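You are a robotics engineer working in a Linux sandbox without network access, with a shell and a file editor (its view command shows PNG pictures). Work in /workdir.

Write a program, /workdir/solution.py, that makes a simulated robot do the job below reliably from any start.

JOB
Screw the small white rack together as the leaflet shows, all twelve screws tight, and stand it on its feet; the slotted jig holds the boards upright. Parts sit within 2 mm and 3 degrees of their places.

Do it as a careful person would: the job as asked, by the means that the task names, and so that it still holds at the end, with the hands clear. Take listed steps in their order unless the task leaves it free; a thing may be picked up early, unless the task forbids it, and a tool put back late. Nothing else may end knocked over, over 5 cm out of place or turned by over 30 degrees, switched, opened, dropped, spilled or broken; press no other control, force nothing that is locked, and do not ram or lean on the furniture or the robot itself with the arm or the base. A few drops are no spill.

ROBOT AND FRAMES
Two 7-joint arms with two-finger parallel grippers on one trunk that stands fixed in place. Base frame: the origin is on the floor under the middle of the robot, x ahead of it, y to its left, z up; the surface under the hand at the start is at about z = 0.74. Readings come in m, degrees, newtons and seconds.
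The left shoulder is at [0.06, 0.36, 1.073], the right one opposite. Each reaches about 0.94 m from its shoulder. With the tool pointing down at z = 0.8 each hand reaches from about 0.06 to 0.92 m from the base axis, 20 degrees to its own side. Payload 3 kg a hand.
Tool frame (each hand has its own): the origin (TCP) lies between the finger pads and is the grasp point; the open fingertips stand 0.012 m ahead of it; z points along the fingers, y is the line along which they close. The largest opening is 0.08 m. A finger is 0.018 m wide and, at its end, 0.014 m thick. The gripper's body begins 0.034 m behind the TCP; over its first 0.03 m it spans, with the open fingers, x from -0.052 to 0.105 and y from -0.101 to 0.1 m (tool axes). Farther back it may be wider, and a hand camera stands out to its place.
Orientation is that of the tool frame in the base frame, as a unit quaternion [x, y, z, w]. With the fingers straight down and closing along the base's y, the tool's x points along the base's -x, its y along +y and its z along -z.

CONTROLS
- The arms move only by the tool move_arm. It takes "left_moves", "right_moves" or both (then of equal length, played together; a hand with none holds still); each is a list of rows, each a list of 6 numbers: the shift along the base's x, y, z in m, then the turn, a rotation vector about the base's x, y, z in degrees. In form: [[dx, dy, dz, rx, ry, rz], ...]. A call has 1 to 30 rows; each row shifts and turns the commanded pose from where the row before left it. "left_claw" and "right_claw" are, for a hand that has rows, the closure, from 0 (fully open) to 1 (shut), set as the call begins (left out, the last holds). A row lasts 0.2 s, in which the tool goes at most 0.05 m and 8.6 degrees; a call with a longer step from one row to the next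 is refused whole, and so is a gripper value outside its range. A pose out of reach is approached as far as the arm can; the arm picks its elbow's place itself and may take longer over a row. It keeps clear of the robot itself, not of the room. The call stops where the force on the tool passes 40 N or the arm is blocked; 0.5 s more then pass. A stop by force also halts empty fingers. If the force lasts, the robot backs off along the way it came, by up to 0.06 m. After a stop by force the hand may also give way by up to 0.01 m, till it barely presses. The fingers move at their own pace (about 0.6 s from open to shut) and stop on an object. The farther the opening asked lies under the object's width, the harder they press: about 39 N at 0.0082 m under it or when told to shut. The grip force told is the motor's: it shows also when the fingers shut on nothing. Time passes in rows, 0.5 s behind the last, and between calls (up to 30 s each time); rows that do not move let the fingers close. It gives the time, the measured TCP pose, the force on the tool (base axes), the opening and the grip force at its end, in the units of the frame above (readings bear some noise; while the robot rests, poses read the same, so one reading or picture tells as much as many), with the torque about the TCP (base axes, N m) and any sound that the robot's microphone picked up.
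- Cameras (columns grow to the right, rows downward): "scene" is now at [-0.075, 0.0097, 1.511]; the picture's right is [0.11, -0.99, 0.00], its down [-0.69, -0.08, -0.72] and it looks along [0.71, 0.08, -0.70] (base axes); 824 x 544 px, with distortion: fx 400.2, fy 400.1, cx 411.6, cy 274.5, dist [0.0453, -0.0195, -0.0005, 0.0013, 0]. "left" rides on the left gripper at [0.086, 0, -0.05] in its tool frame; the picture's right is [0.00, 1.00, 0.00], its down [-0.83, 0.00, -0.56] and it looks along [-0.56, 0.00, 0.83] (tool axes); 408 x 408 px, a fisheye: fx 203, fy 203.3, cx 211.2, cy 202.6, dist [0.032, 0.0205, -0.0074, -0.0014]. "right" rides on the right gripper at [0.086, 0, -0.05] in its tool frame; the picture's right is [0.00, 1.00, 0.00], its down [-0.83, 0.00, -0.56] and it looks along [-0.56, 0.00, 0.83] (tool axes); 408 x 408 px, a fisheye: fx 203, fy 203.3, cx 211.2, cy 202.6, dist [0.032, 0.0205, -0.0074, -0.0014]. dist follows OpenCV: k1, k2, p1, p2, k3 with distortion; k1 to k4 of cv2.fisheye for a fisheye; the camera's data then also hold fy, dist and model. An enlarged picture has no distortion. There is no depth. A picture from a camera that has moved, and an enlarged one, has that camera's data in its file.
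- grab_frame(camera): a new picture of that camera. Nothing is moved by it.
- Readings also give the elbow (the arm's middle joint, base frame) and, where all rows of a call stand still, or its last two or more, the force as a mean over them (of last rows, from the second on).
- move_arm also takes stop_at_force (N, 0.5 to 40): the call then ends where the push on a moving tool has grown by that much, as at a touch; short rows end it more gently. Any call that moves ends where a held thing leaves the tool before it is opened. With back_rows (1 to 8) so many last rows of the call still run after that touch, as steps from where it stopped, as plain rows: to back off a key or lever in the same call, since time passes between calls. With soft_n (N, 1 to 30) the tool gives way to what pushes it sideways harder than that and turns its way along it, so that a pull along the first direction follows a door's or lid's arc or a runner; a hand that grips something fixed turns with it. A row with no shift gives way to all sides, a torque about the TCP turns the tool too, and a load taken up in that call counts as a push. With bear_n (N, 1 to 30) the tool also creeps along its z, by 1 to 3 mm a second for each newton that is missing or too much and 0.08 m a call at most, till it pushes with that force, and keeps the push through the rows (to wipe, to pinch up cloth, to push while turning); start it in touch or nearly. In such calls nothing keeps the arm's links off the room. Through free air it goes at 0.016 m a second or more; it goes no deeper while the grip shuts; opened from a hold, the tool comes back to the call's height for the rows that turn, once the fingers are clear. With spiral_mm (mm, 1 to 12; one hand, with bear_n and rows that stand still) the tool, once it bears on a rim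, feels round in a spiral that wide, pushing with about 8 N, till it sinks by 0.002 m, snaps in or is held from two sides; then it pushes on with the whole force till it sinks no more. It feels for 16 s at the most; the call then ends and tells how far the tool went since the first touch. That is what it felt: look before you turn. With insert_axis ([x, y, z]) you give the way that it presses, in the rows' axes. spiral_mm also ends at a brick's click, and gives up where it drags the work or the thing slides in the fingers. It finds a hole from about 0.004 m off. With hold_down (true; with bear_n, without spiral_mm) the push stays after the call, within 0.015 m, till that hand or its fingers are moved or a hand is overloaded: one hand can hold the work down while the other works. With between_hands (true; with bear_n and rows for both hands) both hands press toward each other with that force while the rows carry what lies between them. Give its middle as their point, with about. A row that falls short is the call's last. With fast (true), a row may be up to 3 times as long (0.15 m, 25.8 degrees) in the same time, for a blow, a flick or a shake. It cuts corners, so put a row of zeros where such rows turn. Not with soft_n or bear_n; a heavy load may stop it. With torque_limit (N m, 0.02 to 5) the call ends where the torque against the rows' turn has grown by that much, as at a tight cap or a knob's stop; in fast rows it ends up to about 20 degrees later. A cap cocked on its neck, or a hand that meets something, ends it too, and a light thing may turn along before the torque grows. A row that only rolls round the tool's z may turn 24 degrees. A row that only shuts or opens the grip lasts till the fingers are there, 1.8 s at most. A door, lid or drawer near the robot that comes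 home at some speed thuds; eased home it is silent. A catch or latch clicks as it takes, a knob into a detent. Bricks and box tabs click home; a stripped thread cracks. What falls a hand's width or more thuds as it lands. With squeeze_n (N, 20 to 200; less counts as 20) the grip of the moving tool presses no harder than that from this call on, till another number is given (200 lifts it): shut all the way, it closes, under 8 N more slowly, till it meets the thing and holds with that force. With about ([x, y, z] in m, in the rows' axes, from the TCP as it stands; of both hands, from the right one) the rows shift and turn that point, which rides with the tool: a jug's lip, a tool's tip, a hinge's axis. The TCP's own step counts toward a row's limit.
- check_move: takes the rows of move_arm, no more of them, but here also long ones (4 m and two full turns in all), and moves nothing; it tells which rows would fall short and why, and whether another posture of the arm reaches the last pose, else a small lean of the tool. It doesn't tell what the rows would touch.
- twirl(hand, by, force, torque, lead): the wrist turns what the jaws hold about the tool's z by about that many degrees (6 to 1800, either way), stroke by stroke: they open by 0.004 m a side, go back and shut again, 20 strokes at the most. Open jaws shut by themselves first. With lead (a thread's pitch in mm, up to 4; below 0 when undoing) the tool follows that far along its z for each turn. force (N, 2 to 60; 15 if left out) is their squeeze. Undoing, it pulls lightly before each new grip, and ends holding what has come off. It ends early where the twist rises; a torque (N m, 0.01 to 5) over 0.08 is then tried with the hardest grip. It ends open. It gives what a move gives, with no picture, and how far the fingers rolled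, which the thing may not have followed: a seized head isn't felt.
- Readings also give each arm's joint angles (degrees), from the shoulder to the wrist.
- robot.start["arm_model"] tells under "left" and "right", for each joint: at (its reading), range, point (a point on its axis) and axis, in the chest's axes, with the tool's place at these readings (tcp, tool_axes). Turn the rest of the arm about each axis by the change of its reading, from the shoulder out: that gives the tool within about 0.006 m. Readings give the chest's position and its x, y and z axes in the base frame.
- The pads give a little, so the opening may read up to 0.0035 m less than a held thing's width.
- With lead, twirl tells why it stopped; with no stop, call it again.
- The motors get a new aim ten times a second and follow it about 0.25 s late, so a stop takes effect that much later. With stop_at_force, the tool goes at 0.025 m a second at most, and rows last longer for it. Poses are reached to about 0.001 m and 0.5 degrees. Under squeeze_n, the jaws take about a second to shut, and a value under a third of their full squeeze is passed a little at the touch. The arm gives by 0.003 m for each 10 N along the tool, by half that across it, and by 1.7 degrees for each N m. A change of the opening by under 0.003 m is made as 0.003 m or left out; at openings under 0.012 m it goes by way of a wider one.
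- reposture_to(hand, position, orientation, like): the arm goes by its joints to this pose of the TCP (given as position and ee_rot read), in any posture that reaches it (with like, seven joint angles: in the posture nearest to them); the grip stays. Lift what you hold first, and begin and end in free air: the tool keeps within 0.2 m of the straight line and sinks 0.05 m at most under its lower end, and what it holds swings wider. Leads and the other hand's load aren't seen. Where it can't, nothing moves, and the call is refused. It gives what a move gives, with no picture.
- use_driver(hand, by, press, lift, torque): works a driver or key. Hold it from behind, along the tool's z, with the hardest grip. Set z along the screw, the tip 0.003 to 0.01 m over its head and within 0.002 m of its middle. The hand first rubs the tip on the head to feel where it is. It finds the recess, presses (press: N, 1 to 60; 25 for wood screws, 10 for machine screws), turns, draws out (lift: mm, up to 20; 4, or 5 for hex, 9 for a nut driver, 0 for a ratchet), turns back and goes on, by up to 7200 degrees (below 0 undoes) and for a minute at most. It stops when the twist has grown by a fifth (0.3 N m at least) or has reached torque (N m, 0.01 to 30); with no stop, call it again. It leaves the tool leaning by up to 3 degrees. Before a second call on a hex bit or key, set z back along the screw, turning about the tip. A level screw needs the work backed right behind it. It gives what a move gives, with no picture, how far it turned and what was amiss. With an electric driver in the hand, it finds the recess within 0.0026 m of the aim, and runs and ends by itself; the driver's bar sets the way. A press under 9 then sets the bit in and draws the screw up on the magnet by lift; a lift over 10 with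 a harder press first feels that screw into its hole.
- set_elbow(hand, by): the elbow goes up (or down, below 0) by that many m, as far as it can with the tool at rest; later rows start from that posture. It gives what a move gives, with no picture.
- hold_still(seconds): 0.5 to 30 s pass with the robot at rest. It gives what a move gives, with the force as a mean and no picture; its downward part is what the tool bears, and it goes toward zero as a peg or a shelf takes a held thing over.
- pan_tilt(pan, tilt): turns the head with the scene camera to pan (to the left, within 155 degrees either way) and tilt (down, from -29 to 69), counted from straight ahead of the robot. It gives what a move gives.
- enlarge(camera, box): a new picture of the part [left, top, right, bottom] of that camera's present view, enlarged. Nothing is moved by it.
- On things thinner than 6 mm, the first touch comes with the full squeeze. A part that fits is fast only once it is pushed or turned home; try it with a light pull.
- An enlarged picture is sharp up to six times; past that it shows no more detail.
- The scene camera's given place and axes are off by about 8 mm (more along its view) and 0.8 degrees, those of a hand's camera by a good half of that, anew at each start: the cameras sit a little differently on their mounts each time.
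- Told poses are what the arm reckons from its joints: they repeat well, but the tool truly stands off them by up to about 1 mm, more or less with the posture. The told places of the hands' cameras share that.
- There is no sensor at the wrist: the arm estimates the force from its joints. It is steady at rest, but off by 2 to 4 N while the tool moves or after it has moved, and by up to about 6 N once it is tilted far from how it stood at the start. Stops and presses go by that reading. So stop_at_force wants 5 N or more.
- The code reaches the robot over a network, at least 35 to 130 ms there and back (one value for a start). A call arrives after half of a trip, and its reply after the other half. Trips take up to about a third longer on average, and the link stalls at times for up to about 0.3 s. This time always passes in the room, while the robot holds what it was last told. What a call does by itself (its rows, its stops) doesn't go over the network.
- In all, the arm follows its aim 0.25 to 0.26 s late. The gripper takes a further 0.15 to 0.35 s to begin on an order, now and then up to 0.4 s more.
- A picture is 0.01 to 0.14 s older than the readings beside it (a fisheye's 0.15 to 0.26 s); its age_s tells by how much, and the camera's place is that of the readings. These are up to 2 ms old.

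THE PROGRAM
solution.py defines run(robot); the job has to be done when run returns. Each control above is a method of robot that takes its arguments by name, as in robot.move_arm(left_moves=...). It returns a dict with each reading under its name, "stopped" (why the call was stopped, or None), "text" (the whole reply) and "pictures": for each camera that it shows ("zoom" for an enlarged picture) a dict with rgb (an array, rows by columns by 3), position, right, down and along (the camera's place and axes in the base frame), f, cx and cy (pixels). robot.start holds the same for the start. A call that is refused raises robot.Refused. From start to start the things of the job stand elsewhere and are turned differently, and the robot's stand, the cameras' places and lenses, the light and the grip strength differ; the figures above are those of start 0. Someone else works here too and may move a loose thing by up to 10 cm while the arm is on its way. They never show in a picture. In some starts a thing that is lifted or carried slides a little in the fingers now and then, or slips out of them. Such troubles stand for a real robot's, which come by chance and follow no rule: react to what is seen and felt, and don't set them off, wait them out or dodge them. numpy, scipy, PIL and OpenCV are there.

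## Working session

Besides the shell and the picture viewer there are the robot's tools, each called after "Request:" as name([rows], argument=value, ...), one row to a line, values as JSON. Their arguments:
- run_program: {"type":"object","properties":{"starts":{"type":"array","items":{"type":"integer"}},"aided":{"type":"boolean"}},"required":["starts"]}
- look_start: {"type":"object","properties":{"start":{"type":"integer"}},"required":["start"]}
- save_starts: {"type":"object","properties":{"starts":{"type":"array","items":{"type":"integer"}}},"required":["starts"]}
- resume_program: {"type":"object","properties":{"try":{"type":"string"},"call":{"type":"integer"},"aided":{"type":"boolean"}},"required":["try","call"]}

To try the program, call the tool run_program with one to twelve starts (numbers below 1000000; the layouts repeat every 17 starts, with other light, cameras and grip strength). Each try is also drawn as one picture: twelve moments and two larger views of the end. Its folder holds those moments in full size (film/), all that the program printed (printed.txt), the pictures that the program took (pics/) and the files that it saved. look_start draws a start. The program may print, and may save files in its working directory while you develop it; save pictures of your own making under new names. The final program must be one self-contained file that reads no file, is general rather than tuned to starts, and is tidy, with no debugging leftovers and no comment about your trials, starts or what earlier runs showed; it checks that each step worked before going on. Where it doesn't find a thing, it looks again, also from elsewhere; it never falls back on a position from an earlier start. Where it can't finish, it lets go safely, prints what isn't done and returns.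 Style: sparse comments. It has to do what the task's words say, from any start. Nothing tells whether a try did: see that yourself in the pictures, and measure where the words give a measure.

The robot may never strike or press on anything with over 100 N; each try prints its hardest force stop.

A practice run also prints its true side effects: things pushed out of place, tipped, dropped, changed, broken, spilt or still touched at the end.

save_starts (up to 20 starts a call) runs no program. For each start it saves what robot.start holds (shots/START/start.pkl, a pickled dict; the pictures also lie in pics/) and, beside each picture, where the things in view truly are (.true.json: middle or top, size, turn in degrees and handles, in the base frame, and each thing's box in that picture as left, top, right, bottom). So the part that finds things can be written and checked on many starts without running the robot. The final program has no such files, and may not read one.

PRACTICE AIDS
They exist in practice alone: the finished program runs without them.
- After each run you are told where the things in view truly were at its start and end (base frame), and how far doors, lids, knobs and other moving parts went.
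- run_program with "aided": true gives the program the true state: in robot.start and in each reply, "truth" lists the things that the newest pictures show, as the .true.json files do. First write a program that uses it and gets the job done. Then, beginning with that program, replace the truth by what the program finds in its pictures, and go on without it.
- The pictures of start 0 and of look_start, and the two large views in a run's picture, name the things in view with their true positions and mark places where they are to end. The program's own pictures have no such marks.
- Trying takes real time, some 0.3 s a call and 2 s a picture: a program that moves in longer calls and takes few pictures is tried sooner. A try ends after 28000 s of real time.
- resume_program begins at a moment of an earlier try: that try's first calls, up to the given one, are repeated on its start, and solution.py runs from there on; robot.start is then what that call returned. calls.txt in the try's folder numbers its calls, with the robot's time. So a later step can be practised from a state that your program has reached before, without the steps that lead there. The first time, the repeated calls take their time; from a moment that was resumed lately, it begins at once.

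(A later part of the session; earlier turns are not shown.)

```bash
cd /workdir && cat src/a_geometry.py src/b_arm.py
```

```text
"""Assemble the desk rack: boards into the jig, frames on top, twelve screws, then stand it up."""
import contextlib
import itertools

import cv2
import numpy as np
from scipy.optimize import least_squares
from scipy.spatial.transform import Rotation

X, Y, Z = np.eye(3)


class Trouble(Exception):
    """A step did not work out."""


class Bump(Trouble):
    """A move was stopped or fell short."""


class Lost(Trouble):
    """The held thing left the fingers."""


class Failure(Exception):
    """A step that the job needs has failed for good."""


# ---------------------------------------------------------------- geometry

def unit(v):
    v = np.asarray(v, float)
    return v / np.linalg.norm(v, axis=-1, keepdims=True)


def wrap(degrees, period=360):
    return (degrees + period / 2) % period - period / 2


def whole_steps(values, step):
    return np.round(values / step - 0.05 * np.sign(values)) * step


def spin(degrees):
    return Rotation.from_rotvec(np.asarray(degrees, float), degrees=True).as_matrix()


def spin_of(matrix):
    return Rotation.from_matrix(matrix).as_rotvec(degrees=True)


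def spin_between(a, b):
    axis = np.cross(unit(a), unit(b))
    sine = np.linalg.norm(axis)
    return spin(axis / max(sine, 1e-12) * np.degrees(np.arctan2(sine, unit(a) @ unit(b))))


def heading(v):
    return np.degrees(np.arctan2(v[1], v[0]))


def level(yaw):
    return np.array([np.cos(np.radians(yaw)), np.sin(np.radians(yaw)), 0.0])


def attitude(yaw=0, tilt=0, roll=0):
    """Fingers down, pitched toward the heading; with roll 0 the camera is on the near side."""
    return spin(Z * yaw) @ spin(-Y * tilt) @ np.diag([-1.0, 1, -1]) @ spin(Z * roll)


class Pose:
    def __init__(self, p=(0, 0, 0), R=None):
        self.p = np.array(p, float)
        self.R = np.eye(3) if R is None else np.array(R, float)

    @staticmethod
    def flat(x, y, z, yaw):
        return Pose((x, y, z), spin(Z * yaw))

    @staticmethod
    def holding(local, place, R):
        """The pose with axes R that has its point `local` at `place`."""
        return Pose(np.asarray(place) - R @ np.asarray(local), R)

    def __call__(self, points):
        return self.p + np.asarray(points, float) @ self.R.T

    def __matmul__(self, other):
        return Pose(self(other.p), self.R @ other.R)

    def __add__(self, shift):
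        return Pose(self.p + shift, self.R)

    def __sub__(self, shift):
        return Pose(self.p - shift, self.R)

    @property
    def yaw(self):
        return heading(self.R[:, 0])

    def local(self, points):
        return (np.asarray(points, float) - self.p) @ self.R

    def inverse(self):
        return Pose(-self.p @ self.R, self.R.T)

    def at_height(self, z):
        return Pose((self.p[0], self.p[1], z), self.R)

    def turned(self, R, about=None):
        about = self.p if about is None else about
        return Pose(about + R @ (self.p - about), R @ self.R)

    def back(self, distance):
        return self - self.R[:, 2] * distance

    def nudged(self, six):
        """Shifted (m) and turned (degrees) in its own axes."""
        return self @ Pose(six[:3], spin(six[3:]))

    def apart(self, other):
        return np.linalg.norm(other.p - self.p), np.linalg.norm(spin_of(other.R @ self.R.T))

    def toward(self, other, step, turn, about=(0, 0, 0)):
        """Poses on the way to another; the own point `about` goes straight."""
        start, end, twist = self(about), other(about), spin_of(other.R @ self.R.T)
        angle = np.linalg.norm(twist)
        way = np.linalg.norm(end - start) + np.radians(angle) * np.linalg.norm(about)
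        count = max(1, int(np.ceil(max(way / step, angle / turn))))
        return [Pose.holding(about, start + (end - start) * k, spin(twist * k) @ self.R)
                for k in np.arange(1, count + 1) / count]


class Boxes:
    """Oriented boxes: middles, axes and half sizes."""

    def __init__(self, *spans):
        spans = np.array(spans, float).reshape(-1, 3, 2)
        self.c, self.h = spans.mean(2), np.ptp(spans, axis=2) / 2
        self.R = np.tile(np.eye(3), (len(spans), 1, 1))

    @staticmethod
    def of(c, R, h):
        boxes = Boxes()
        boxes.c, boxes.R, boxes.h = c, R, h
        return boxes

    def __add__(self, other):
        return Boxes.of(*(np.concatenate([getattr(self, k), getattr(other, k)]) for k in 'cRh'))

    def at(self, pose):
        return Boxes.of(pose(self.c), pose.R @ self.R, self.h)

    def grown(self, margin):
        return Boxes.of(self.c, self.R, self.h + margin)

    def near(self, point, distance):
        outside = np.maximum(abs(np.einsum('bki,bk->bi', self.R, point - self.c)) - self.h, 0)
        keep = np.linalg.norm(outside, axis=1) < distance
        return Boxes.of(self.c[keep], self.R[keep], self.h[keep])

    def corners(self):
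        signs = np.array(list(itertools.product((-1, 1), repeat=3)))
        return (self.c[:, None] + np.einsum('bij,bkj->bki', self.R, self.h[:, None] * signs)).reshape(-1, 3)

    def gap(self, other):
        """A lower bound of the distance to the other boxes, by separating axes."""
        if not len(self.c) or not len(other.c):
            return 1.0
        C = np.einsum('aki,bkj->abij', self.R, other.R)
        t = np.einsum('aki,abk->abi', self.R, other.c[None] - self.c[:, None])
        A, ha, hb = abs(C), self.h[:, None], other.h[None]
        gaps = np.maximum((abs(t) - ha - (A * hb[:, :, None]).sum(3)).max(2),
                          (abs((C * t[..., None]).sum(2)) - hb - (A * ha[..., None]).sum(2)).max(2))
        a, b = np.nonzero(gaps < 0.03)
        if len(a):
            C, A, t, ha, hb = C[a, b], A[a, b], t[a, b, :, None], self.h[a, :, None], other.h[b, None]
            i, j = [1, 2, 0], [2, 0, 1]
            cross = (abs(t[:, j] * C[:, i] - t[:, i] * C[:, j]) - ha[:, i] * A[:, j] - ha[:, j] * A[:, i]
                     - hb[..., i] * A[..., j] - hb[..., j] * A[..., i])
            sine = np.sqrt(np.maximum(1 - C * C, 0))
            cross = np.where(sine > 0.02, cross / np.maximum(sine, 0.02), -1)
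            gaps[a, b] = np.maximum(gaps[a, b], cross.max((1, 2)))
        return gaps.min()

    def edges(self):
        """Each edge as its two ends and the outward normals of its two faces."""
        found = []
        for c, R, h in zip(self.c, self.R, self.h):
            for axis, s, t in itertools.product(range(3), (-1, 1), (-1, 1)):
                i, j = (axis + 1) % 3, (axis + 2) % 3
                middle = c + s * h[i] * R[:, i] + t * h[j] * R[:, j]
                found.append([middle - h[axis] * R[:, axis], middle + h[axis] * R[:, axis], s * R[:, i], t * R[:, j]])
        return np.array(found)

    def hide(self, eye, points):
        """Which of the points lie behind a box, seen from the eye; a box right at the eye is the camera's own."""
        start = np.einsum('bki,bk->bi', self.R, eye - self.c)[None]
        way = np.einsum('bki,nk->nbi', self.R, points - eye)
        way = np.where(abs(way) < 1e-9, 1e-9, way)
        near, far = (-self.h + 3e-4 - start) / way, (self.h - 3e-4 - start) / way
        enter, leave = np.minimum(near, far).max(2), np.maximum(near, far).min(2)
        return ((enter < leave) & (enter < 1) & (enter * np.linalg.norm(way, axis=2) > 0.015)).any(1)


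# ---------------------------------------------------------------- the arms

JOINT_RANGE = np.array([[-164, 164], [-99, 99], [-164, 164], [38, 174], [-164, 164], [-33, 179], [-209, 119.0]])
UPPER_ARM, FOREARM, WRIST = np.array([[0.0825, 0, 0.316], [-0.0825, 0, 0.384], [-0.088, 0, 0.207]])
FINGERTIP = 0.012
SHUT, OPEN = 0.0003, 0.08
CAMERA = Pose((0.0863, 0, -0.0506), spin(-Y * 34.24) @ spin(Z * 90))
HAND = Boxes([(-0.022, 0.022), (-0.104, 0.104), (-0.07, -0.0355)],
             [(-0.029, 0.029), (-0.104, 0.104), (-0.15, -0.07)],
             [(-0.053, -0.02), (-0.018, 0.018), (-0.084, -0.044)],
             [(0.02, 0.085), (-0.009, 0.009), (-0.1, -0.068)],
             [(-0.046, 0.046), (-0.046, 0.046), (-0.3, -0.11)]
             ) + Boxes([(-0.0135, 0.0135), (-0.0135, 0.0135), (-0.026, -0.004)]).at(CAMERA)
FINGER = Boxes([(-0.009, 0.009), (0, 0.0148), (-0.006, FINGERTIP)],
               [(-0.01, 0.01), (0, 0.02), (-0.016, -0.006)],
               [(-0.0105, 0.0105), (0, 0.026), (-0.034, -0.016)])


def fingers(width):
    middles = FINGER.c + Y * width / 2
    return Boxes.of(middles, FINGER.R, FINGER.h) + Boxes.of(middles * [1, -1, 1], FINGER.R, FINGER.h)


def reach_down(R):
    """How far the fingers reach below the TCP in this attitude."""
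    return -fingers(0).at(Pose(R=R)).corners()[:, 2].min()


def turn_z(angle):
    c, s, zero = np.cos(angle), np.sin(angle), np.zeros_like(angle)
    return np.stack([c, -s, zero, s, c, zero, zero, zero, zero + 1], -1).reshape(np.shape(angle) + (3, 3))


def turn_y(angle):
    c, s, zero = np.cos(angle), np.sin(angle), np.zeros_like(angle)
    return np.stack([c, zero, s, zero, zero + 1, zero, -s, zero, c], -1).reshape(np.shape(angle) + (3, 3))


class Linkage:
    """Kinematics of one arm; sign is +1 for the right one."""

    def __init__(self, sign):
        self.sign = sign
        self.shoulder = np.array([0.06, -0.36 * sign, 1.073])

    def frames(self, joints):
        q, s = np.radians(joints), self.sign
        upper = turn_z(s * q[0]) @ turn_y(q[1]) @ turn_z(s * q[2])
        fore = upper @ turn_y(q[3])
        last = fore @ turn_z(s * q[4]) @ turn_y(q[5])
        elbow = self.shoulder + upper @ UPPER_ARM
        wrist = elbow + fore @ FOREARM
        return (Pose(wrist, fore), Pose(wrist, fore @ turn_z(s * q[4])), Pose(wrist, last),
                Pose(wrist + last @ WRIST, last @ turn_z(s * q[6])))

    def boxes(self, joints):
        fore, tube, last, _ = self.frames(joints)
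        side = sorted(self.sign * np.array([-0.06, 0.125]))
        return (Boxes([(-0.06, 0.15), (-0.08, 0.08), (-0.45, -0.22)]).at(fore)
                + Boxes([(-0.058, 0.058), side, (-0.24, 0.055)]).at(tube)
                + Boxes([(-0.09, 0.05), (-0.05, 0.05), (-0.05, 0.055)]).at(last))

    def postures(self, pose, margin=4):
        """All joint sets that reach the pose, one for each step of the last joint."""
        s, q7 = self.sign, np.radians(np.arange(-208, 119, 1.0))
        last = pose.R @ turn_z(-s * q7)
        back = np.einsum('nij,ni->nj', last, self.shoulder - pose.p + last @ WRIST)
        a, b = np.linalg.norm(UPPER_ARM), np.linalg.norm(FOREARM)
        cosine = ((back * back).sum(1) - a * a - b * b) / (2 * a * b)
        q4 = np.arccos(np.clip(cosine, -1, 1)) + np.arcsin(UPPER_ARM[0] / a) - np.arcsin(FOREARM[0] / b)
        seen = -FOREARM - turn_y(-q4) @ UPPER_ARM
        share = seen[:, 2] / np.hypot(back[:, 0], back[:, 2])
        good = (abs(cosine) < 1) & (abs(share) < 1)
        q7, last, back, q4, seen, share = (v[good] for v in (q7, last, back, q4, seen, share))
        found = []
        for branch in (1, -1):
            q6 = np.arctan2(-back[:, 0], back[:, 2]) + branch * np.arccos(share)
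            u = np.einsum('nij,nj->ni', turn_y(q6), back)
            q5 = np.arctan2(seen[:, 1], seen[:, 0]) - np.arctan2(u[:, 1], u[:, 0])
            upper = last @ turn_y(-q6) @ turn_z(-q5) @ turn_y(-q4)
            for e in (1, -1):
                found.append(np.c_[s * np.arctan2(e * upper[:, 1, 2], e * upper[:, 0, 2]),
                                   e * np.arccos(np.clip(upper[:, 2, 2], -1, 1)),
                                   s * np.arctan2(e * upper[:, 2, 1], -e * upper[:, 2, 0]), q4, s * q5, q6, q7])
        joints = np.degrees(np.vstack(found))
        joints[:, :6] = wrap(joints[:, :6])
        return joints[((joints > JOINT_RANGE[:, 0] + margin) & (joints < JOINT_RANGE[:, 1] - margin)).all(1)]

    def easy(self, pose, margin=4):
        """The posture with the elbow up and the wrist unflipped, or None."""
        joints = self.postures(pose, margin)
        joints = joints[(abs(joints[:, 4]) < 75) & (abs(joints[:, 2]) < 50) & (abs(joints[:, 0]) < 75)]
        return joints[(joints[:, 2] ** 2 + 0.1 * joints[:, 4] ** 2).argmin()] if len(joints) else None

    def roomy(self, pose):
        """Postures far from the joints' limits and from a straight wrist, the best first."""
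        joints = self.postures(pose)
        slack = np.minimum(joints - JOINT_RANGE[:, 0], JOINT_RANGE[:, 1] - joints)
        cost = ((np.maximum(30 - slack, 0) ** 2).sum(1) + np.maximum(30 - joints[:, 5], 0) ** 2
                + 0.1 * joints[:, 2] ** 2 + 0.05 * joints[:, 0] ** 2)
        return joints[cost.argsort()]

    def nearest(self, pose, start):
        joints = self.postures(pose, 1)
        return joints[((joints - start) ** 2).sum(1).argmin()] if len(joints) else None


class Arm:
    def __init__(self, bench, side):
        self.bench, self.side = bench, side
        self.links = Linkage(1 if side == 'right' else -1)
        self.mount = CAMERA
        self.held, self.grip, self.held_width, self.taken = None, Pose(), 0.0, Pose()
        self.offset = np.zeros(3)
        self.aim = self.told

    def reading(self, name):
        return self.bench.state[f'{self.side}_{name}']

    @property
    def told(self):
        return Pose(self.offset + self.reading('position'), Rotation.from_quat(self.reading('ee_rot')).as_matrix())

    @property
    def joints(self):
        return np.array(self.reading('joint angles'))

    @property
    def flipped(self):
        return abs(self.joints[4]) > 85 or abs(self.joints[2]) > 60

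    @property
    def width(self):
        return self.reading('grip_width')

    @property
    def force(self):
        return np.array(self.reading('ft_force'))

    def hand(self, pose, width=None, load=True):
        load = self.held.shape.solid.at(self.grip) if self.held and load else Boxes()
        return (HAND + fingers(self.width if width is None else width) + load).at(pose)

    def carrying(self, pose):
        """The tool pose that puts the held thing at a pose."""
        return pose @ self.grip.inverse()

    def check_hold(self):
        """Keep the held thing's pose up to date; one that has slipped out is taken to have dropped straight down."""
        thing = self.held
        if thing:
            thing.pose = self.told @ self.grip
            if self.width < 0.55 * self.held_width:
                self.held, thing.pose = None, Pose(thing.pose.p, self.taken.R).at_height(self.taken.p[2])
                raise Lost(f'the {thing.shape.name} slipped from the {self.side} hand')

    def hold(self, thing, tool):
        self.held, self.grip, self.held_width, self.taken = thing, tool.inverse() @ thing.pose, self.width, thing.pose

    def take(self, thing, width):
        """Shut the fingers on a thing that is so wide."""
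        opening = self.width
        for rest in (1, 5):
            self.move(width=0, rest=rest, squeeze_n=200)
            if -0.004 < self.width - width < 0.002:
                return self.hold(thing, self.told)
        missed = Trouble(f'the fingers missed the {thing.shape.name} (opening {self.width * 1000:.1f} mm)')
        self.move(width=opening, rest=5)
        self.back_off(-self.aim.R[:, 2] * 0.05, step=0.012)
        raise missed

    def release(self, width):
        self.check_hold()
        self.held = None
        self.move(width=width)

    def body(self):
        return self.hand(self.told) + self.links.boxes(self.joints)

    def move(self, *poses, width=None, step=0.045, turn=8.0, rest=0, about=(0, 0, 0), feel=False, **options):
        """Go through the poses. With `feel`, a stop is told instead of raised."""
        path = [self.aim]
        for pose in poses:
            path += path[-1].toward(pose, step, turn, about)
        rows = [[*map(float, b.p - a.p), *map(float, spin_of(b.R @ a.R.T))] for a, b in zip(path, path[1:])]
        rows += [[0.0] * 6] * max(rest, 0 if rows else 1)
        if width is not None:
            options[f'{self.side}_claw'] = float(np.clip(1 - width / OPEN, 0, 1))
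        for first in range(0, len(rows), 30):
            stopped = self.bench.call('move_arm', **{f'{self.side}_moves': rows[first:first + 30]}, **options)['stopped']
            self.aim = self.told if stopped or 'bear_n' in options else path[min(first + 30, len(path) - 1)]
            self.check_hold()
            if stopped:
                if feel:
                    return stopped
                raise Bump(stopped)
        distance, angle = self.aim.apart(self.told)
        if not feel and (distance > 0.012 or angle > 5):
            self.aim = self.told
            raise Bump(f'the {self.side} arm fell short by {distance * 1000:.0f} mm, {angle:.0f} degrees')
        return None

    def settle(self, goal, about=(0, 0, 0), tries=2):
        """Close in on a pose by the steady camera data; the arm goes in steps of 1 mm and half a degree."""
        for _ in range(tries):
            now = self.exact()
            twist = whole_steps(spin_of(goal.R @ now.R.T), 0.5)
            shift = whole_steps(goal(about) - now.turned(spin(twist))(about), 0.001)
            if not twist.any() and not shift.any():
                return
            self.move(self.aim.turned(spin(twist)) + shift, step=0.01, rest=2)

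    def back_off(self, shift, **options):
        """Leave a contact, where the commanded pose has run ahead of the tool."""
        self.move(self.aim + shift, feel=True, **options)
        self.aim = self.told

    def raise_elbow(self):
        """A wrist that straightens flips over unless the elbow is up."""
        easy = self.links.easy(self.aim)
        if easy is not None and abs(self.joints - easy)[[2, 4]].min() > 10:
            before = self.joints
            self.bench.call('set_elbow', hand=self.side, by=0.3)
            self.bench.note('elbow', before, self.joints, easy, (self.told.p - self.aim.p) * 1e3)
            self.check_hold()

    def reposture(self, pose, joints):
        reply = self.bench.call('reposture_to', hand=self.side, position=(pose.p - self.offset).tolist(),
                                orientation=Rotation.from_matrix(pose.R).as_quat().tolist(), like=joints.tolist())
        self.aim = self.told
        self.check_hold()
        if reply['stopped']:
            raise Bump(reply['stopped'])

    def look(self, points, pad=8):
        """An enlarged picture of the hand camera that takes in the points."""
        lens = self.bench.lens[self.side]
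        local = (self.told @ self.mount).local(np.reshape(points, (-1, 3)))
        radius = np.hypot(local[:, 0], local[:, 1]) + 1e-9
        angle = np.minimum(np.arctan2(radius, local[:, 2]), 1.2)
        angle *= 1 + sum(k * angle ** (2 * n + 2) for n, k in enumerate(lens['dist']))
        pixels = np.array([lens['cx'], lens['cy']]) + lens['f'] * local[:, :2] * (angle / radius)[:, None]
        view = View(self.bench.enlarge(self.side, pixels, pad), self.mount)
        self.offset += view.tool.p - self.told.p
        return view

    def exact(self):
        """The tool's pose by the camera's data, which are steadier than the readings."""
        return self.look(self.told(Z * FINGERTIP)).tool
```

```bash
cd /workdir && cat src/c_view.py src/d_shapes.py src/f_bench.py
```

```text
# ---------------------------------------------------------------- pictures

class View:
    """An undistorted picture with its camera's pose."""

    def __init__(self, picture, mount=None):
        self.rgb = np.asarray(picture['rgb'])
        self.f, self.c = picture['f'], np.array([picture['cx'], picture['cy']])
        axes = np.c_[picture['right'], picture['down'], picture['along']]
        self.pose = Pose(picture['position'], Rotation.from_matrix(axes).as_matrix())
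        self.tool = self.pose @ CAMERA.inverse()
        if mount is not None:
            self.pose = self.tool @ mount
        self.log = np.log(self.rgb.astype(np.float32) + 12)

    def project(self, points):
        local = self.pose.local(points)
        return self.c + self.f * local[..., :2] / np.maximum(local[..., 2:], 1e-4)

    def rays(self, pixels):
        flat = (np.asarray(pixels, float) - self.c) / self.f
        return unit(np.concatenate([flat, np.ones_like(flat[..., :1])], -1) @ self.pose.R.T)

    def hit(self, pixels, point, normal=Z):
        """Where the pixels' rays meet a plane."""
        rays = self.rays(pixels)
        return self.pose.p + rays * (((point - self.pose.p) @ normal) / (rays @ normal))[..., None]

    def sees(self, points, border=2):
        pixels = self.project(points)
        return ((pixels > border) & (pixels < np.array(self.rgb.shape[1::-1]) - 1 - border)).all(-1)

    def scale(self, point):
        """Pixels to the metre at a point."""
        return self.f / self.pose.local(point)[..., 2]

    def sample(self, pixels, image=None):
        pixels = np.asarray(pixels, np.float32)
        return cv2.remap(self.log if image is None else image, pixels[..., 0], pixels[..., 1], cv2.INTER_LINEAR,
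                         borderMode=cv2.BORDER_REPLICATE)

    def plan(self, points):
        """The picture (log of RGB) at a grid of points, smoothed to suit the grid."""
        rows, columns = points.shape[:2]
        pitch = np.linalg.norm(points[0, 1] - points[0, 0]) * abs(self.scale(points[rows // 2, columns // 2]))
        image = cv2.GaussianBlur(self.log, (0, 0), min(0.4 * pitch, 5)) if pitch > 1.3 else None
        return self.sample(self.project(points), image)


def grid(pose, half, pitch):
    """Points on the pose's xy plane; rows run along its y, columns along its x."""
    nx, ny = (int(round(h / pitch)) for h in np.broadcast_to(half, 2))
    y, x = np.mgrid[-ny:ny + 1, -nx:nx + 1] * pitch
    return pose(np.dstack([x, y, np.zeros_like(x)]))


# ---------------------------------------------------------------- the things

THICK = 0.014
BOARD_LENGTH, BOARD_WIDTH = 0.17, 0.095
PITCH = 0.1
JIG_HEIGHT, SLOT_DEPTH, SLOT_RIM = 0.04, 0.032, 0.0176
CLEATS = 0.018
PLATE, BLOCK, STAND = 0.008, 0.028, 0.07
DRIVER_HOLE = np.array([0.093, 0.045, PLATE])
HAND_DRIVER = Boxes([(0.088, 0.098), (-0.05, -0.04), (STAND, 0.1)], [(0.08, 0.107), (-0.058, -0.032), (0.095, 0.12)],
                    [(0.076, 0.112), (-0.063, -0.027), (0.115, 0.202)])
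SCREW_LENGTH, HEAD_RADIUS, SHANK_RADIUS = 0.03, 0.00385, 0.00175
COUNTERSINK, PILOT = 0.0042, 0.0015
HOLES = np.array([(u, v, 0) for u in (-PITCH, 0, PITCH) for v in (-0.028, 0.028)])


def loop(corners, z=0.0, closed=True):
    """Edges on an upward face, in the form of Boxes.edges."""
    corners = [np.array([*c, z]) for c in corners]
    return np.array([[a, b, Z, Z] for a, b in zip(corners, corners[1:] + corners[:closed])])


def line(a, b):
    return loop([a, b], closed=False)


def rectangle(x, y, z=0.0):
    return loop([(x[0], y[0]), (x[1], y[0]), (x[1], y[1]), (x[0], y[1])], z)


class Shape:
    """solid: for clearance; outline and stripes (light or dark): to search by; edges and holes: to measure by."""

    def __init__(self, name, solid, outline=np.zeros((0, 4, 3)), edges=None, stripes=None, holes=(), radius=0.0):
        self.name, self.solid, self.outline, self.edges = name, solid, outline, edges
        self.holes, self.radius = np.reshape(holes, (-1, 3)), radius
        self.cues = [('edge', outline[:, :2])] + [(kind, lines[:, :2]) for kind, lines in (stripes or {}).items()]
        if len(holes):
            self.cues.append(('spot', np.stack([self.holes, self.holes + X * 1e-3], 1)))


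class Thing:
    def __init__(self, shape, pose):
        self.shape, self.pose = shape, pose

    @property
    def solid(self):
        return self.shape.solid.at(self.pose)

    def corners(self, margin=0.01):
        return self.solid.grown(margin).corners()


def frame_shape(name, hand):
    """Origin on the outer face over the middle rung, x toward the top; the round corner is at y of sign `hand`."""
    def rail(inset):
        side, top, radius = 0.0625 - inset, 0.175 - inset, 0.05 - inset
        arc = [(0.125 + radius * np.sin(a), hand * (0.0125 + radius * np.cos(a))) for a in np.linspace(0, np.pi / 2, 7)]
        return loop([(-0.132, hand * side), *arc, (top, -hand * side), (-0.132, -hand * side)], closed=False)

    rungs = [line((u + side, -0.0485), (u + side, 0.0485)) for u in (-PITCH, 0, PITCH) for side in (-0.008, 0.008)]
    outline = np.vstack([rail(0), rail(THICK), *rungs])
    depth = (-THICK, 0)
    solid = Boxes([(-0.135, 0.175), (0.0485, 0.0625), depth], [(-0.135, 0.175), (-0.0625, -0.0485), depth],
                  [(0.135, 0.175), (-0.0625, 0.0625), depth],
                  *([(u - 0.008, u + 0.008), (-0.0485, 0.0485), depth] for u in (-PITCH, 0, PITCH)))
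    return Shape(name, solid, outline, outline, {'light': rail(THICK / 2)}, HOLES, COUNTERSINK)


def board_shape(name, places):
    """Boards on their long edge, origin in the middle, x along them."""
    length, top = (-BOARD_LENGTH / 2, BOARD_LENGTH / 2), BOARD_WIDTH / 2
    across = [(y - THICK / 2, y + THICK / 2) for y in places]
    solid = Boxes(*([length, y, (-top, top)] for y in across))
    tops = np.vstack([loop([(length[0], y), (length[1], y)], top, False) for y in places])
    return Shape(name, solid, np.vstack([rectangle(length, y, top) for y in across]), solid.edges(), {'light': tops})


def shelves_shape():
    """The standing boards in the axes of a frame on them, origin in the middle of their upper ends."""
    across, wide = [(u - THICK / 2, u + THICK / 2) for u in (-PITCH, 0, PITCH)], (-BOARD_WIDTH / 2, BOARD_WIDTH / 2)
    edges = Boxes(*([u, wide, (-0.08, 0)] for u in across)).edges()
    shape = Shape('boards', Boxes(*([u, wide, (-BOARD_LENGTH, 0)] for u in across)),
                  np.vstack([rectangle(u, wide) for u in across]), edges[edges[:, :2, 2].max(1) > -0.01])
    shape.holes, shape.radius = HOLES, PILOT
    return shape


def jig_shape():
    """Origin in the middle of the top, slots along x."""
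    solid = Boxes([(-0.06, 0.06), (-0.135, 0.135), (-JIG_HEIGHT, 0)])
    slots = np.vstack([rectangle((-0.049, 0.049), (y - 0.0085, y + 0.0085)) for y in (-PITCH, 0, PITCH)])
    shade = np.vstack([line((-0.045, y), (0.045, y)) for y in (-PITCH, 0, PITCH)])
    outline = np.vstack([rectangle((-0.06, 0.06), (-0.135, 0.135)), slots])
    return Shape('jig', solid, outline, outline, {'dark': shade})


def holder_shape():
    """Origin on the table under the middle, x toward the drivers."""
    block, stand = [(-0.1375, -0.0025), (-0.09, 0.09)], [(0.061, 0.125), (-0.08, 0.08)]
    solid = Boxes([(-0.145, 0.145), (-0.09, 0.09), (0, PLATE)], [*block, (PLATE, BLOCK)], [*stand, (PLATE, STAND)])
    holes = [(-0.07 + 0.045 * i, 0.045 * j, BLOCK) for i in (-1, 0, 1) for j in (-1.5, -0.5, 0.5, 1.5)]
    around = np.array([-0.005, 0.005])
    return Shape('holder', solid, np.vstack([rectangle(*block, BLOCK), rectangle(*stand, STAND)]), solid.edges(),
                 {'orange': rectangle(DRIVER_HOLE[0] + around, DRIVER_HOLE[1] + around, 0.17)}, holes, 0.00225)


def driver_shape():
    """The electric driver, origin at the tip of its bit, z toward the handle."""
    body = Boxes([(-0.021, 0.021), (-0.021, 0.021), (0.112, 0.22)])
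    way_bar = Boxes([(-0.033, 0.022), (-0.008, 0.008), (0.094, 0.111)])
    solid = body + way_bar + Boxes([(-0.017, 0.017)] * 2 + [(0.084, 0.112)], [(-0.004, 0.004)] * 2 + [(0, 0.084)])
    return Shape('driver', solid, rectangle((-0.021, 0.021), (-0.021, 0.021), 0.22), body.edges(),
                 {'orange': rectangle((-0.012, 0.012), (-0.012, 0.012), 0.22)})


FRAMES = frame_shape('first frame', -1), frame_shape('second frame', 1)
BOARD, BOARDS = board_shape('board', [0]), board_shape('boards', [-0.05, 0, 0.05])
SHELVES, JIG, HOLDER, DRIVER = shelves_shape(), jig_shape(), holder_shape(), driver_shape()
SCREW = Shape('screw', Boxes([(-HEAD_RADIUS, HEAD_RADIUS)] * 2 + [(-0.003, 0)],
                             [(-SHANK_RADIUS, SHANK_RADIUS)] * 2 + [(-SCREW_LENGTH, -0.003)]))
LADDER = Shape('frame', Boxes(), FRAMES[0].outline[abs(FRAMES[0].outline[:, :2, 0]).max(1) < 0.135], None,
               {'light': np.vstack([line((-0.13, v), (0.13, v)) for v in (-0.0555, 0.0555)])}, HOLES)


# ---------------------------------------------------------------- the bench

def viewpoint(target, yaw, tilt, ahead, distance):
    """The tool pose whose camera has the target `ahead` degrees before the tool's axis."""
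    return Pose.holding(CAMERA.p + spin(-Y * ahead) @ Z * distance, target, attitude(yaw, tilt))


class Bench:
    """The robot, what is known of the things, and moves that keep clear of them."""

    def __init__(self, robot):
        self.robot, self.state = robot, robot.start
        self.lens = dict(robot.start['pictures'])
        self.left, self.right = Arm(self, 'left'), Arm(self, 'right')
        self.scene_fix = Pose()
        self.table, self.table_front = 0.74, 0.4
        self.things = []

    def call(self, name, **arguments):
        try:
            reply = getattr(self.robot, name)(**arguments)
        except self.robot.Refused as refusal:
            raise Trouble(f'{name} was refused: {refusal}') from None
        if 'left_position' in reply:
            self.state = reply
        return reply

    def enlarge(self, camera, pixels, pad):
        size = np.array(self.lens[camera]['rgb'].shape[1::-1], float)
        low, high = np.clip(pixels.min(0) - pad, 0, size), np.clip(pixels.max(0) + pad, 0, size)
        half = size / 2 * np.clip(((high - low) / size).max(), 1 / 6, 1)
        middle = np.clip((low + high) / 2, half, size - half)
        box = [int(round(v)) for v in (*(middle - half), *(middle + half))]
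        return self.call('enlarge', camera=camera, box=box)['pictures']['zoom']

    def scene(self, points):
        lens = self.lens['scene']
        local = (np.reshape(points, (-1, 3)) - lens['position']) @ np.c_[lens['right'], lens['down'], lens['along']]
        view = View(self.enlarge('scene', np.array([lens['cx'], lens['cy']]) + lens['f'] * local[:, :2] / local[:, 2:], 8))
        view.pose = view.pose @ self.scene_fix
        return view

    def overview(self):
        return [self.scene([(x, y, self.table + 0.04) for x in (0.5, 1.0) for y in span])
                for span in ((-0.1, 0.68), (-0.6, 0.18))]

    def obstacles(self, without=()):
        boxes = Boxes([(self.table_front - 0.01, 1.5), (-0.9, 0.9), (self.table - 0.04, self.table)])
        for thing in self.things:
            if thing not in (*without, self.left.held, self.right.held):
                boxes += thing.solid
        return boxes

    def other(self, arm):
        return self.left if arm is self.right else self.right

    def room(self, arm, poses, boxes, width=None, start=None):
        """The least gap along the poses, from the joints `start` or in easy postures; -1 where the arm can't follow."""
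        least, last = 1.0, start
        for pose in poses:
            joints = arm.links.easy(pose) if start is None else arm.links.nearest(pose, last)
            if joints is None or last is not None and abs(joints - last).max() > 45:
                return -1.0
            last = joints
            least = min(least, (arm.hand(pose, width) + arm.links.boxes(joints)).gap(boxes))
            if least < -0.005:
                break
        return least

    def headroom(self, arm, pose, boxes, width=None):
        """The least gap of the hand and arm on their way straight down to a pose."""
        column = [pose + Z * z for z in np.arange(0, 0.2, 0.015)]
        hands = sum((arm.hand(above, width, load=False) for above in column), Boxes())
        return min(hands.gap(boxes), self.room(arm, column[::4], boxes, width))

    def route(self, arm, start, goal, width=None, margin=0.01, without=()):
        """Poses that lead up, across and down to the goal, as low as is clear; or None."""
        boxes = self.obstacles(without) + self.other(arm).body()
        ends = [arm.links.easy(pose, 0) for pose in (start, goal)]
        if ends[1] is None:
            return None
        halfway = arm.links.frames((ends[0] + ends[1]) / 2)[-1] if ends[0] is not None else None
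        for back, z in itertools.product((0, 0.08, 0.16), [0, *np.arange(self.table + 0.04, 1.25, 0.025)]):
            up, down = (pose.at_height(max(z, pose.p[2])) for pose in (start, goal))
            if z and z < min(start.p[2], goal.p[2]):
                continue
            way = [up, down]
            if back or halfway is not None and abs(ends[0] - ends[1])[6] > 100:
                R = halfway.R if halfway is not None else goal.R
                way.insert(1, Pose((up.p + down.p) / 2 - X * back, R))
            across = [pose for a, b in zip(way, way[1:]) for pose in a.toward(b, 0.025, 10)]
            if self.room(arm, [up] + across, boxes, width) >= margin:
                return [pose for pose, before in zip(way + [goal], [start] + way) if max(pose.apart(before)) > 1e-4]
        return None

    def swing(self, arm, goal, margin=0.02):
        """Go by the joints, from and to as low above the ends as is clear, for a change of posture."""
        boxes = self.obstacles() + self.other(arm).body()
        for rise, drop in sorted(itertools.product(np.arange(0, 0.25, 0.04), repeat=2), key=sum):
            up, down = arm.aim + Z * rise, goal + Z * drop
            first, last = arm.links.nearest(up, arm.joints), arm.links.easy(down)
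            if last is None:
                last = next(iter(arm.links.roomy(down)), None)
            if first is None or last is None:
                continue
            if all((arm.hand(arm.links.frames(joints)[-1]) + arm.links.boxes(joints)).gap(boxes) > margin
                   for joints in np.linspace(first, last, 25)):
                if rise:
                    arm.move(up)
                arm.reposture(down, last)
                return
        raise Trouble(f'no clear way for the {arm.side} hand')

    def travel(self, arm, goal, width=None, margin=0.01, without=(), **options):
        arm.raise_elbow()
        way = None if arm.flipped else self.route(arm, arm.aim, goal, max(arm.width, width or 0), margin, without)
        if way is None:
            self.swing(arm, goal)
        arm.move(*way or [goal], width=width, **options)
        if arm.told.apart(goal)[0] > 0.002:
            arm.aim = arm.told
            arm.move(goal, **options)

    def park(self, arm):
        place = Pose((0.42, 0.52 if arm is self.left else -0.44, 1.06), attitude())
        if arm.aim.apart(place)[0] > 0.01:
            self.travel(arm, place)

    def take_stance(self, arm, target, stance, width=None):
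        """Bring the camera to a stance (yaw, tilt, ahead, distance, sideways) toward the target, if it can get there."""
        yaw, tilt, ahead, distance, sideways = stance
        bearing = heading(target - arm.links.shoulder) / 2
        for more in (0, 8, 16):
            pose = viewpoint(target, bearing + yaw, tilt + more, ahead, distance) + level(bearing + 90) * sideways
            if self.room(arm, [pose], self.obstacles() + self.other(arm).body(), OPEN) > 0.02:
                self.travel(arm, pose, width, 0.02, rest=2)
                return True
        return False

    def survey(self, arm, target, points, stances, width=None):
        views = [arm.look(points) for stance in stances if self.take_stance(arm, target, stance, width)]
        if not views:
            raise Trouble(f'the {arm.side} camera cannot get a view')
        return views

    def touch(self, arm, place, yaw):
        """The height at which the shut fingers meet a firm surface near the place."""
        for tilt in (0, 10, 20):
            R = attitude(yaw, tilt)
            above = Pose(place + Z * (0.012 + reach_down(R)), R)
            if arm.links.easy(above - Z * 0.02) is not None:
                break
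        self.travel(arm, above + Z * 0.015, width=0)
        arm.move(above, step=0.008, rest=1)
        if not arm.move(above - Z * 0.024, step=0.003, feel=True, stop_at_force=6):
            raise Trouble('nothing was felt where the frame was seen')
        height = arm.exact().p[2] - reach_down(R)
        arm.move(above + Z * 0.03)
        return height

    def calibrate(self, arm, frame):
        """Find the hand camera's true mount from the holes of a frame and a touch on it; gives the frame's pose."""
        shape = FRAMES[0]
        first = self.survey(arm, frame.p, frame.p + [(x, y, 0) for x in (-0.15, 0.15) for y in (-0.22, 0.22)],
                            [(0, 10, 15, 0.28, 0)])
        frame = locate(LADDER, first, frame.p, (0.11, 0.11), frame.yaw, 32)[0][0]
        views = self.survey(arm, frame.p, frame(HOLES * [1.15, 1.5, 1]), [
            (0, 10, 20, 0.22, 0), (50, 10, 28, 0.26, 0), (0, 15, 20, 0.24, -0.07), (-50, 10, 28, 0.26, 0),
            (0, 15, 20, 0.24, 0.07), (0, -5, 45, 0.32, 0), (0, 25, -5, 0.32, 0), (0, 38, 5, 0.22, 0)])
        seen = [(view, marks) for view in views if (marks := hole_marks(view, shape, frame, 0.018))]
        if len(seen) < 5:
            raise Trouble('too few views of the frame to calibrate on')
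        units = np.array([1e-3] * 3 + [0.1] * 3)

        def errors(change, height):
            for view, _ in seen:
                view.pose = view.tool @ CAMERA.nudged(change[:6] * units)
            moved = frame.nudged(change[6:] * units)
            return np.r_[np.concatenate([misfit(view, marks, moved) for view, marks in seen]) * 1e3,
                         change[:6] * 0.01, change[9:11] * 0.05, [(moved.p[2] - height) * 1e3] * 8 if height else []]

        fit = least_squares(errors, np.zeros(12), loss='soft_l1', f_scale=0.2, args=(None,))
        if np.percentile(abs(fit.fun), 85) > 0.4:
            raise Trouble('the views of the frame disagree')
        middle = frame.nudged(fit.x[6:] * units).p
        height = self.touch(arm, middle, 0)
        self.note('touch', (height - middle[2]) * 1e3)
        if abs(height - middle[2]) > 0.007:
            raise Trouble('the frame is not where it was')
        fit = least_squares(errors, fit.x, loss='soft_l1', f_scale=0.2, args=(height,))
        arm.mount = CAMERA.nudged(fit.x[:6] * units)
        return frame.nudged(fit.x[6:] * units)

    def calibrate_scene(self, frame):
        """Correct the scene camera's pose by a frame whose true pose is known."""
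        view = self.scene(frame(HOLES * 1.6))
        marks = hole_marks(view, FRAMES[0], locate(LADDER, [view], frame.p, (0.04, 0.04), frame.yaw, 8, 1)[0][0], 0.01)
        if marks is None or len(marks[0]) < 8:
            return
        told, units = view.pose, np.array([0.008] * 3 + [0.8] * 3)

        def errors(change):
            view.pose = told.nudged(change * units)
            return np.r_[misfit(view, marks, frame) / 3e-4, change]

        self.scene_fix = self.scene_fix.nudged(least_squares(errors, np.zeros(6), loss='soft_l1', f_scale=3).x * units)

    def persist(self, step, *arguments, tries=4):
        """Do a step, and after a trouble do it again from where things are."""
        for attempt in range(1, tries + 1):
            try:
                return step(*arguments)
            except Trouble as trouble:
                if attempt == tries:
                    raise Failure(trouble) from None
                self.note(f'{trouble}; trying again')

    def note(self, *words):
        print(f'{self.state["t"]:6.1f}', *words, flush=True)
```

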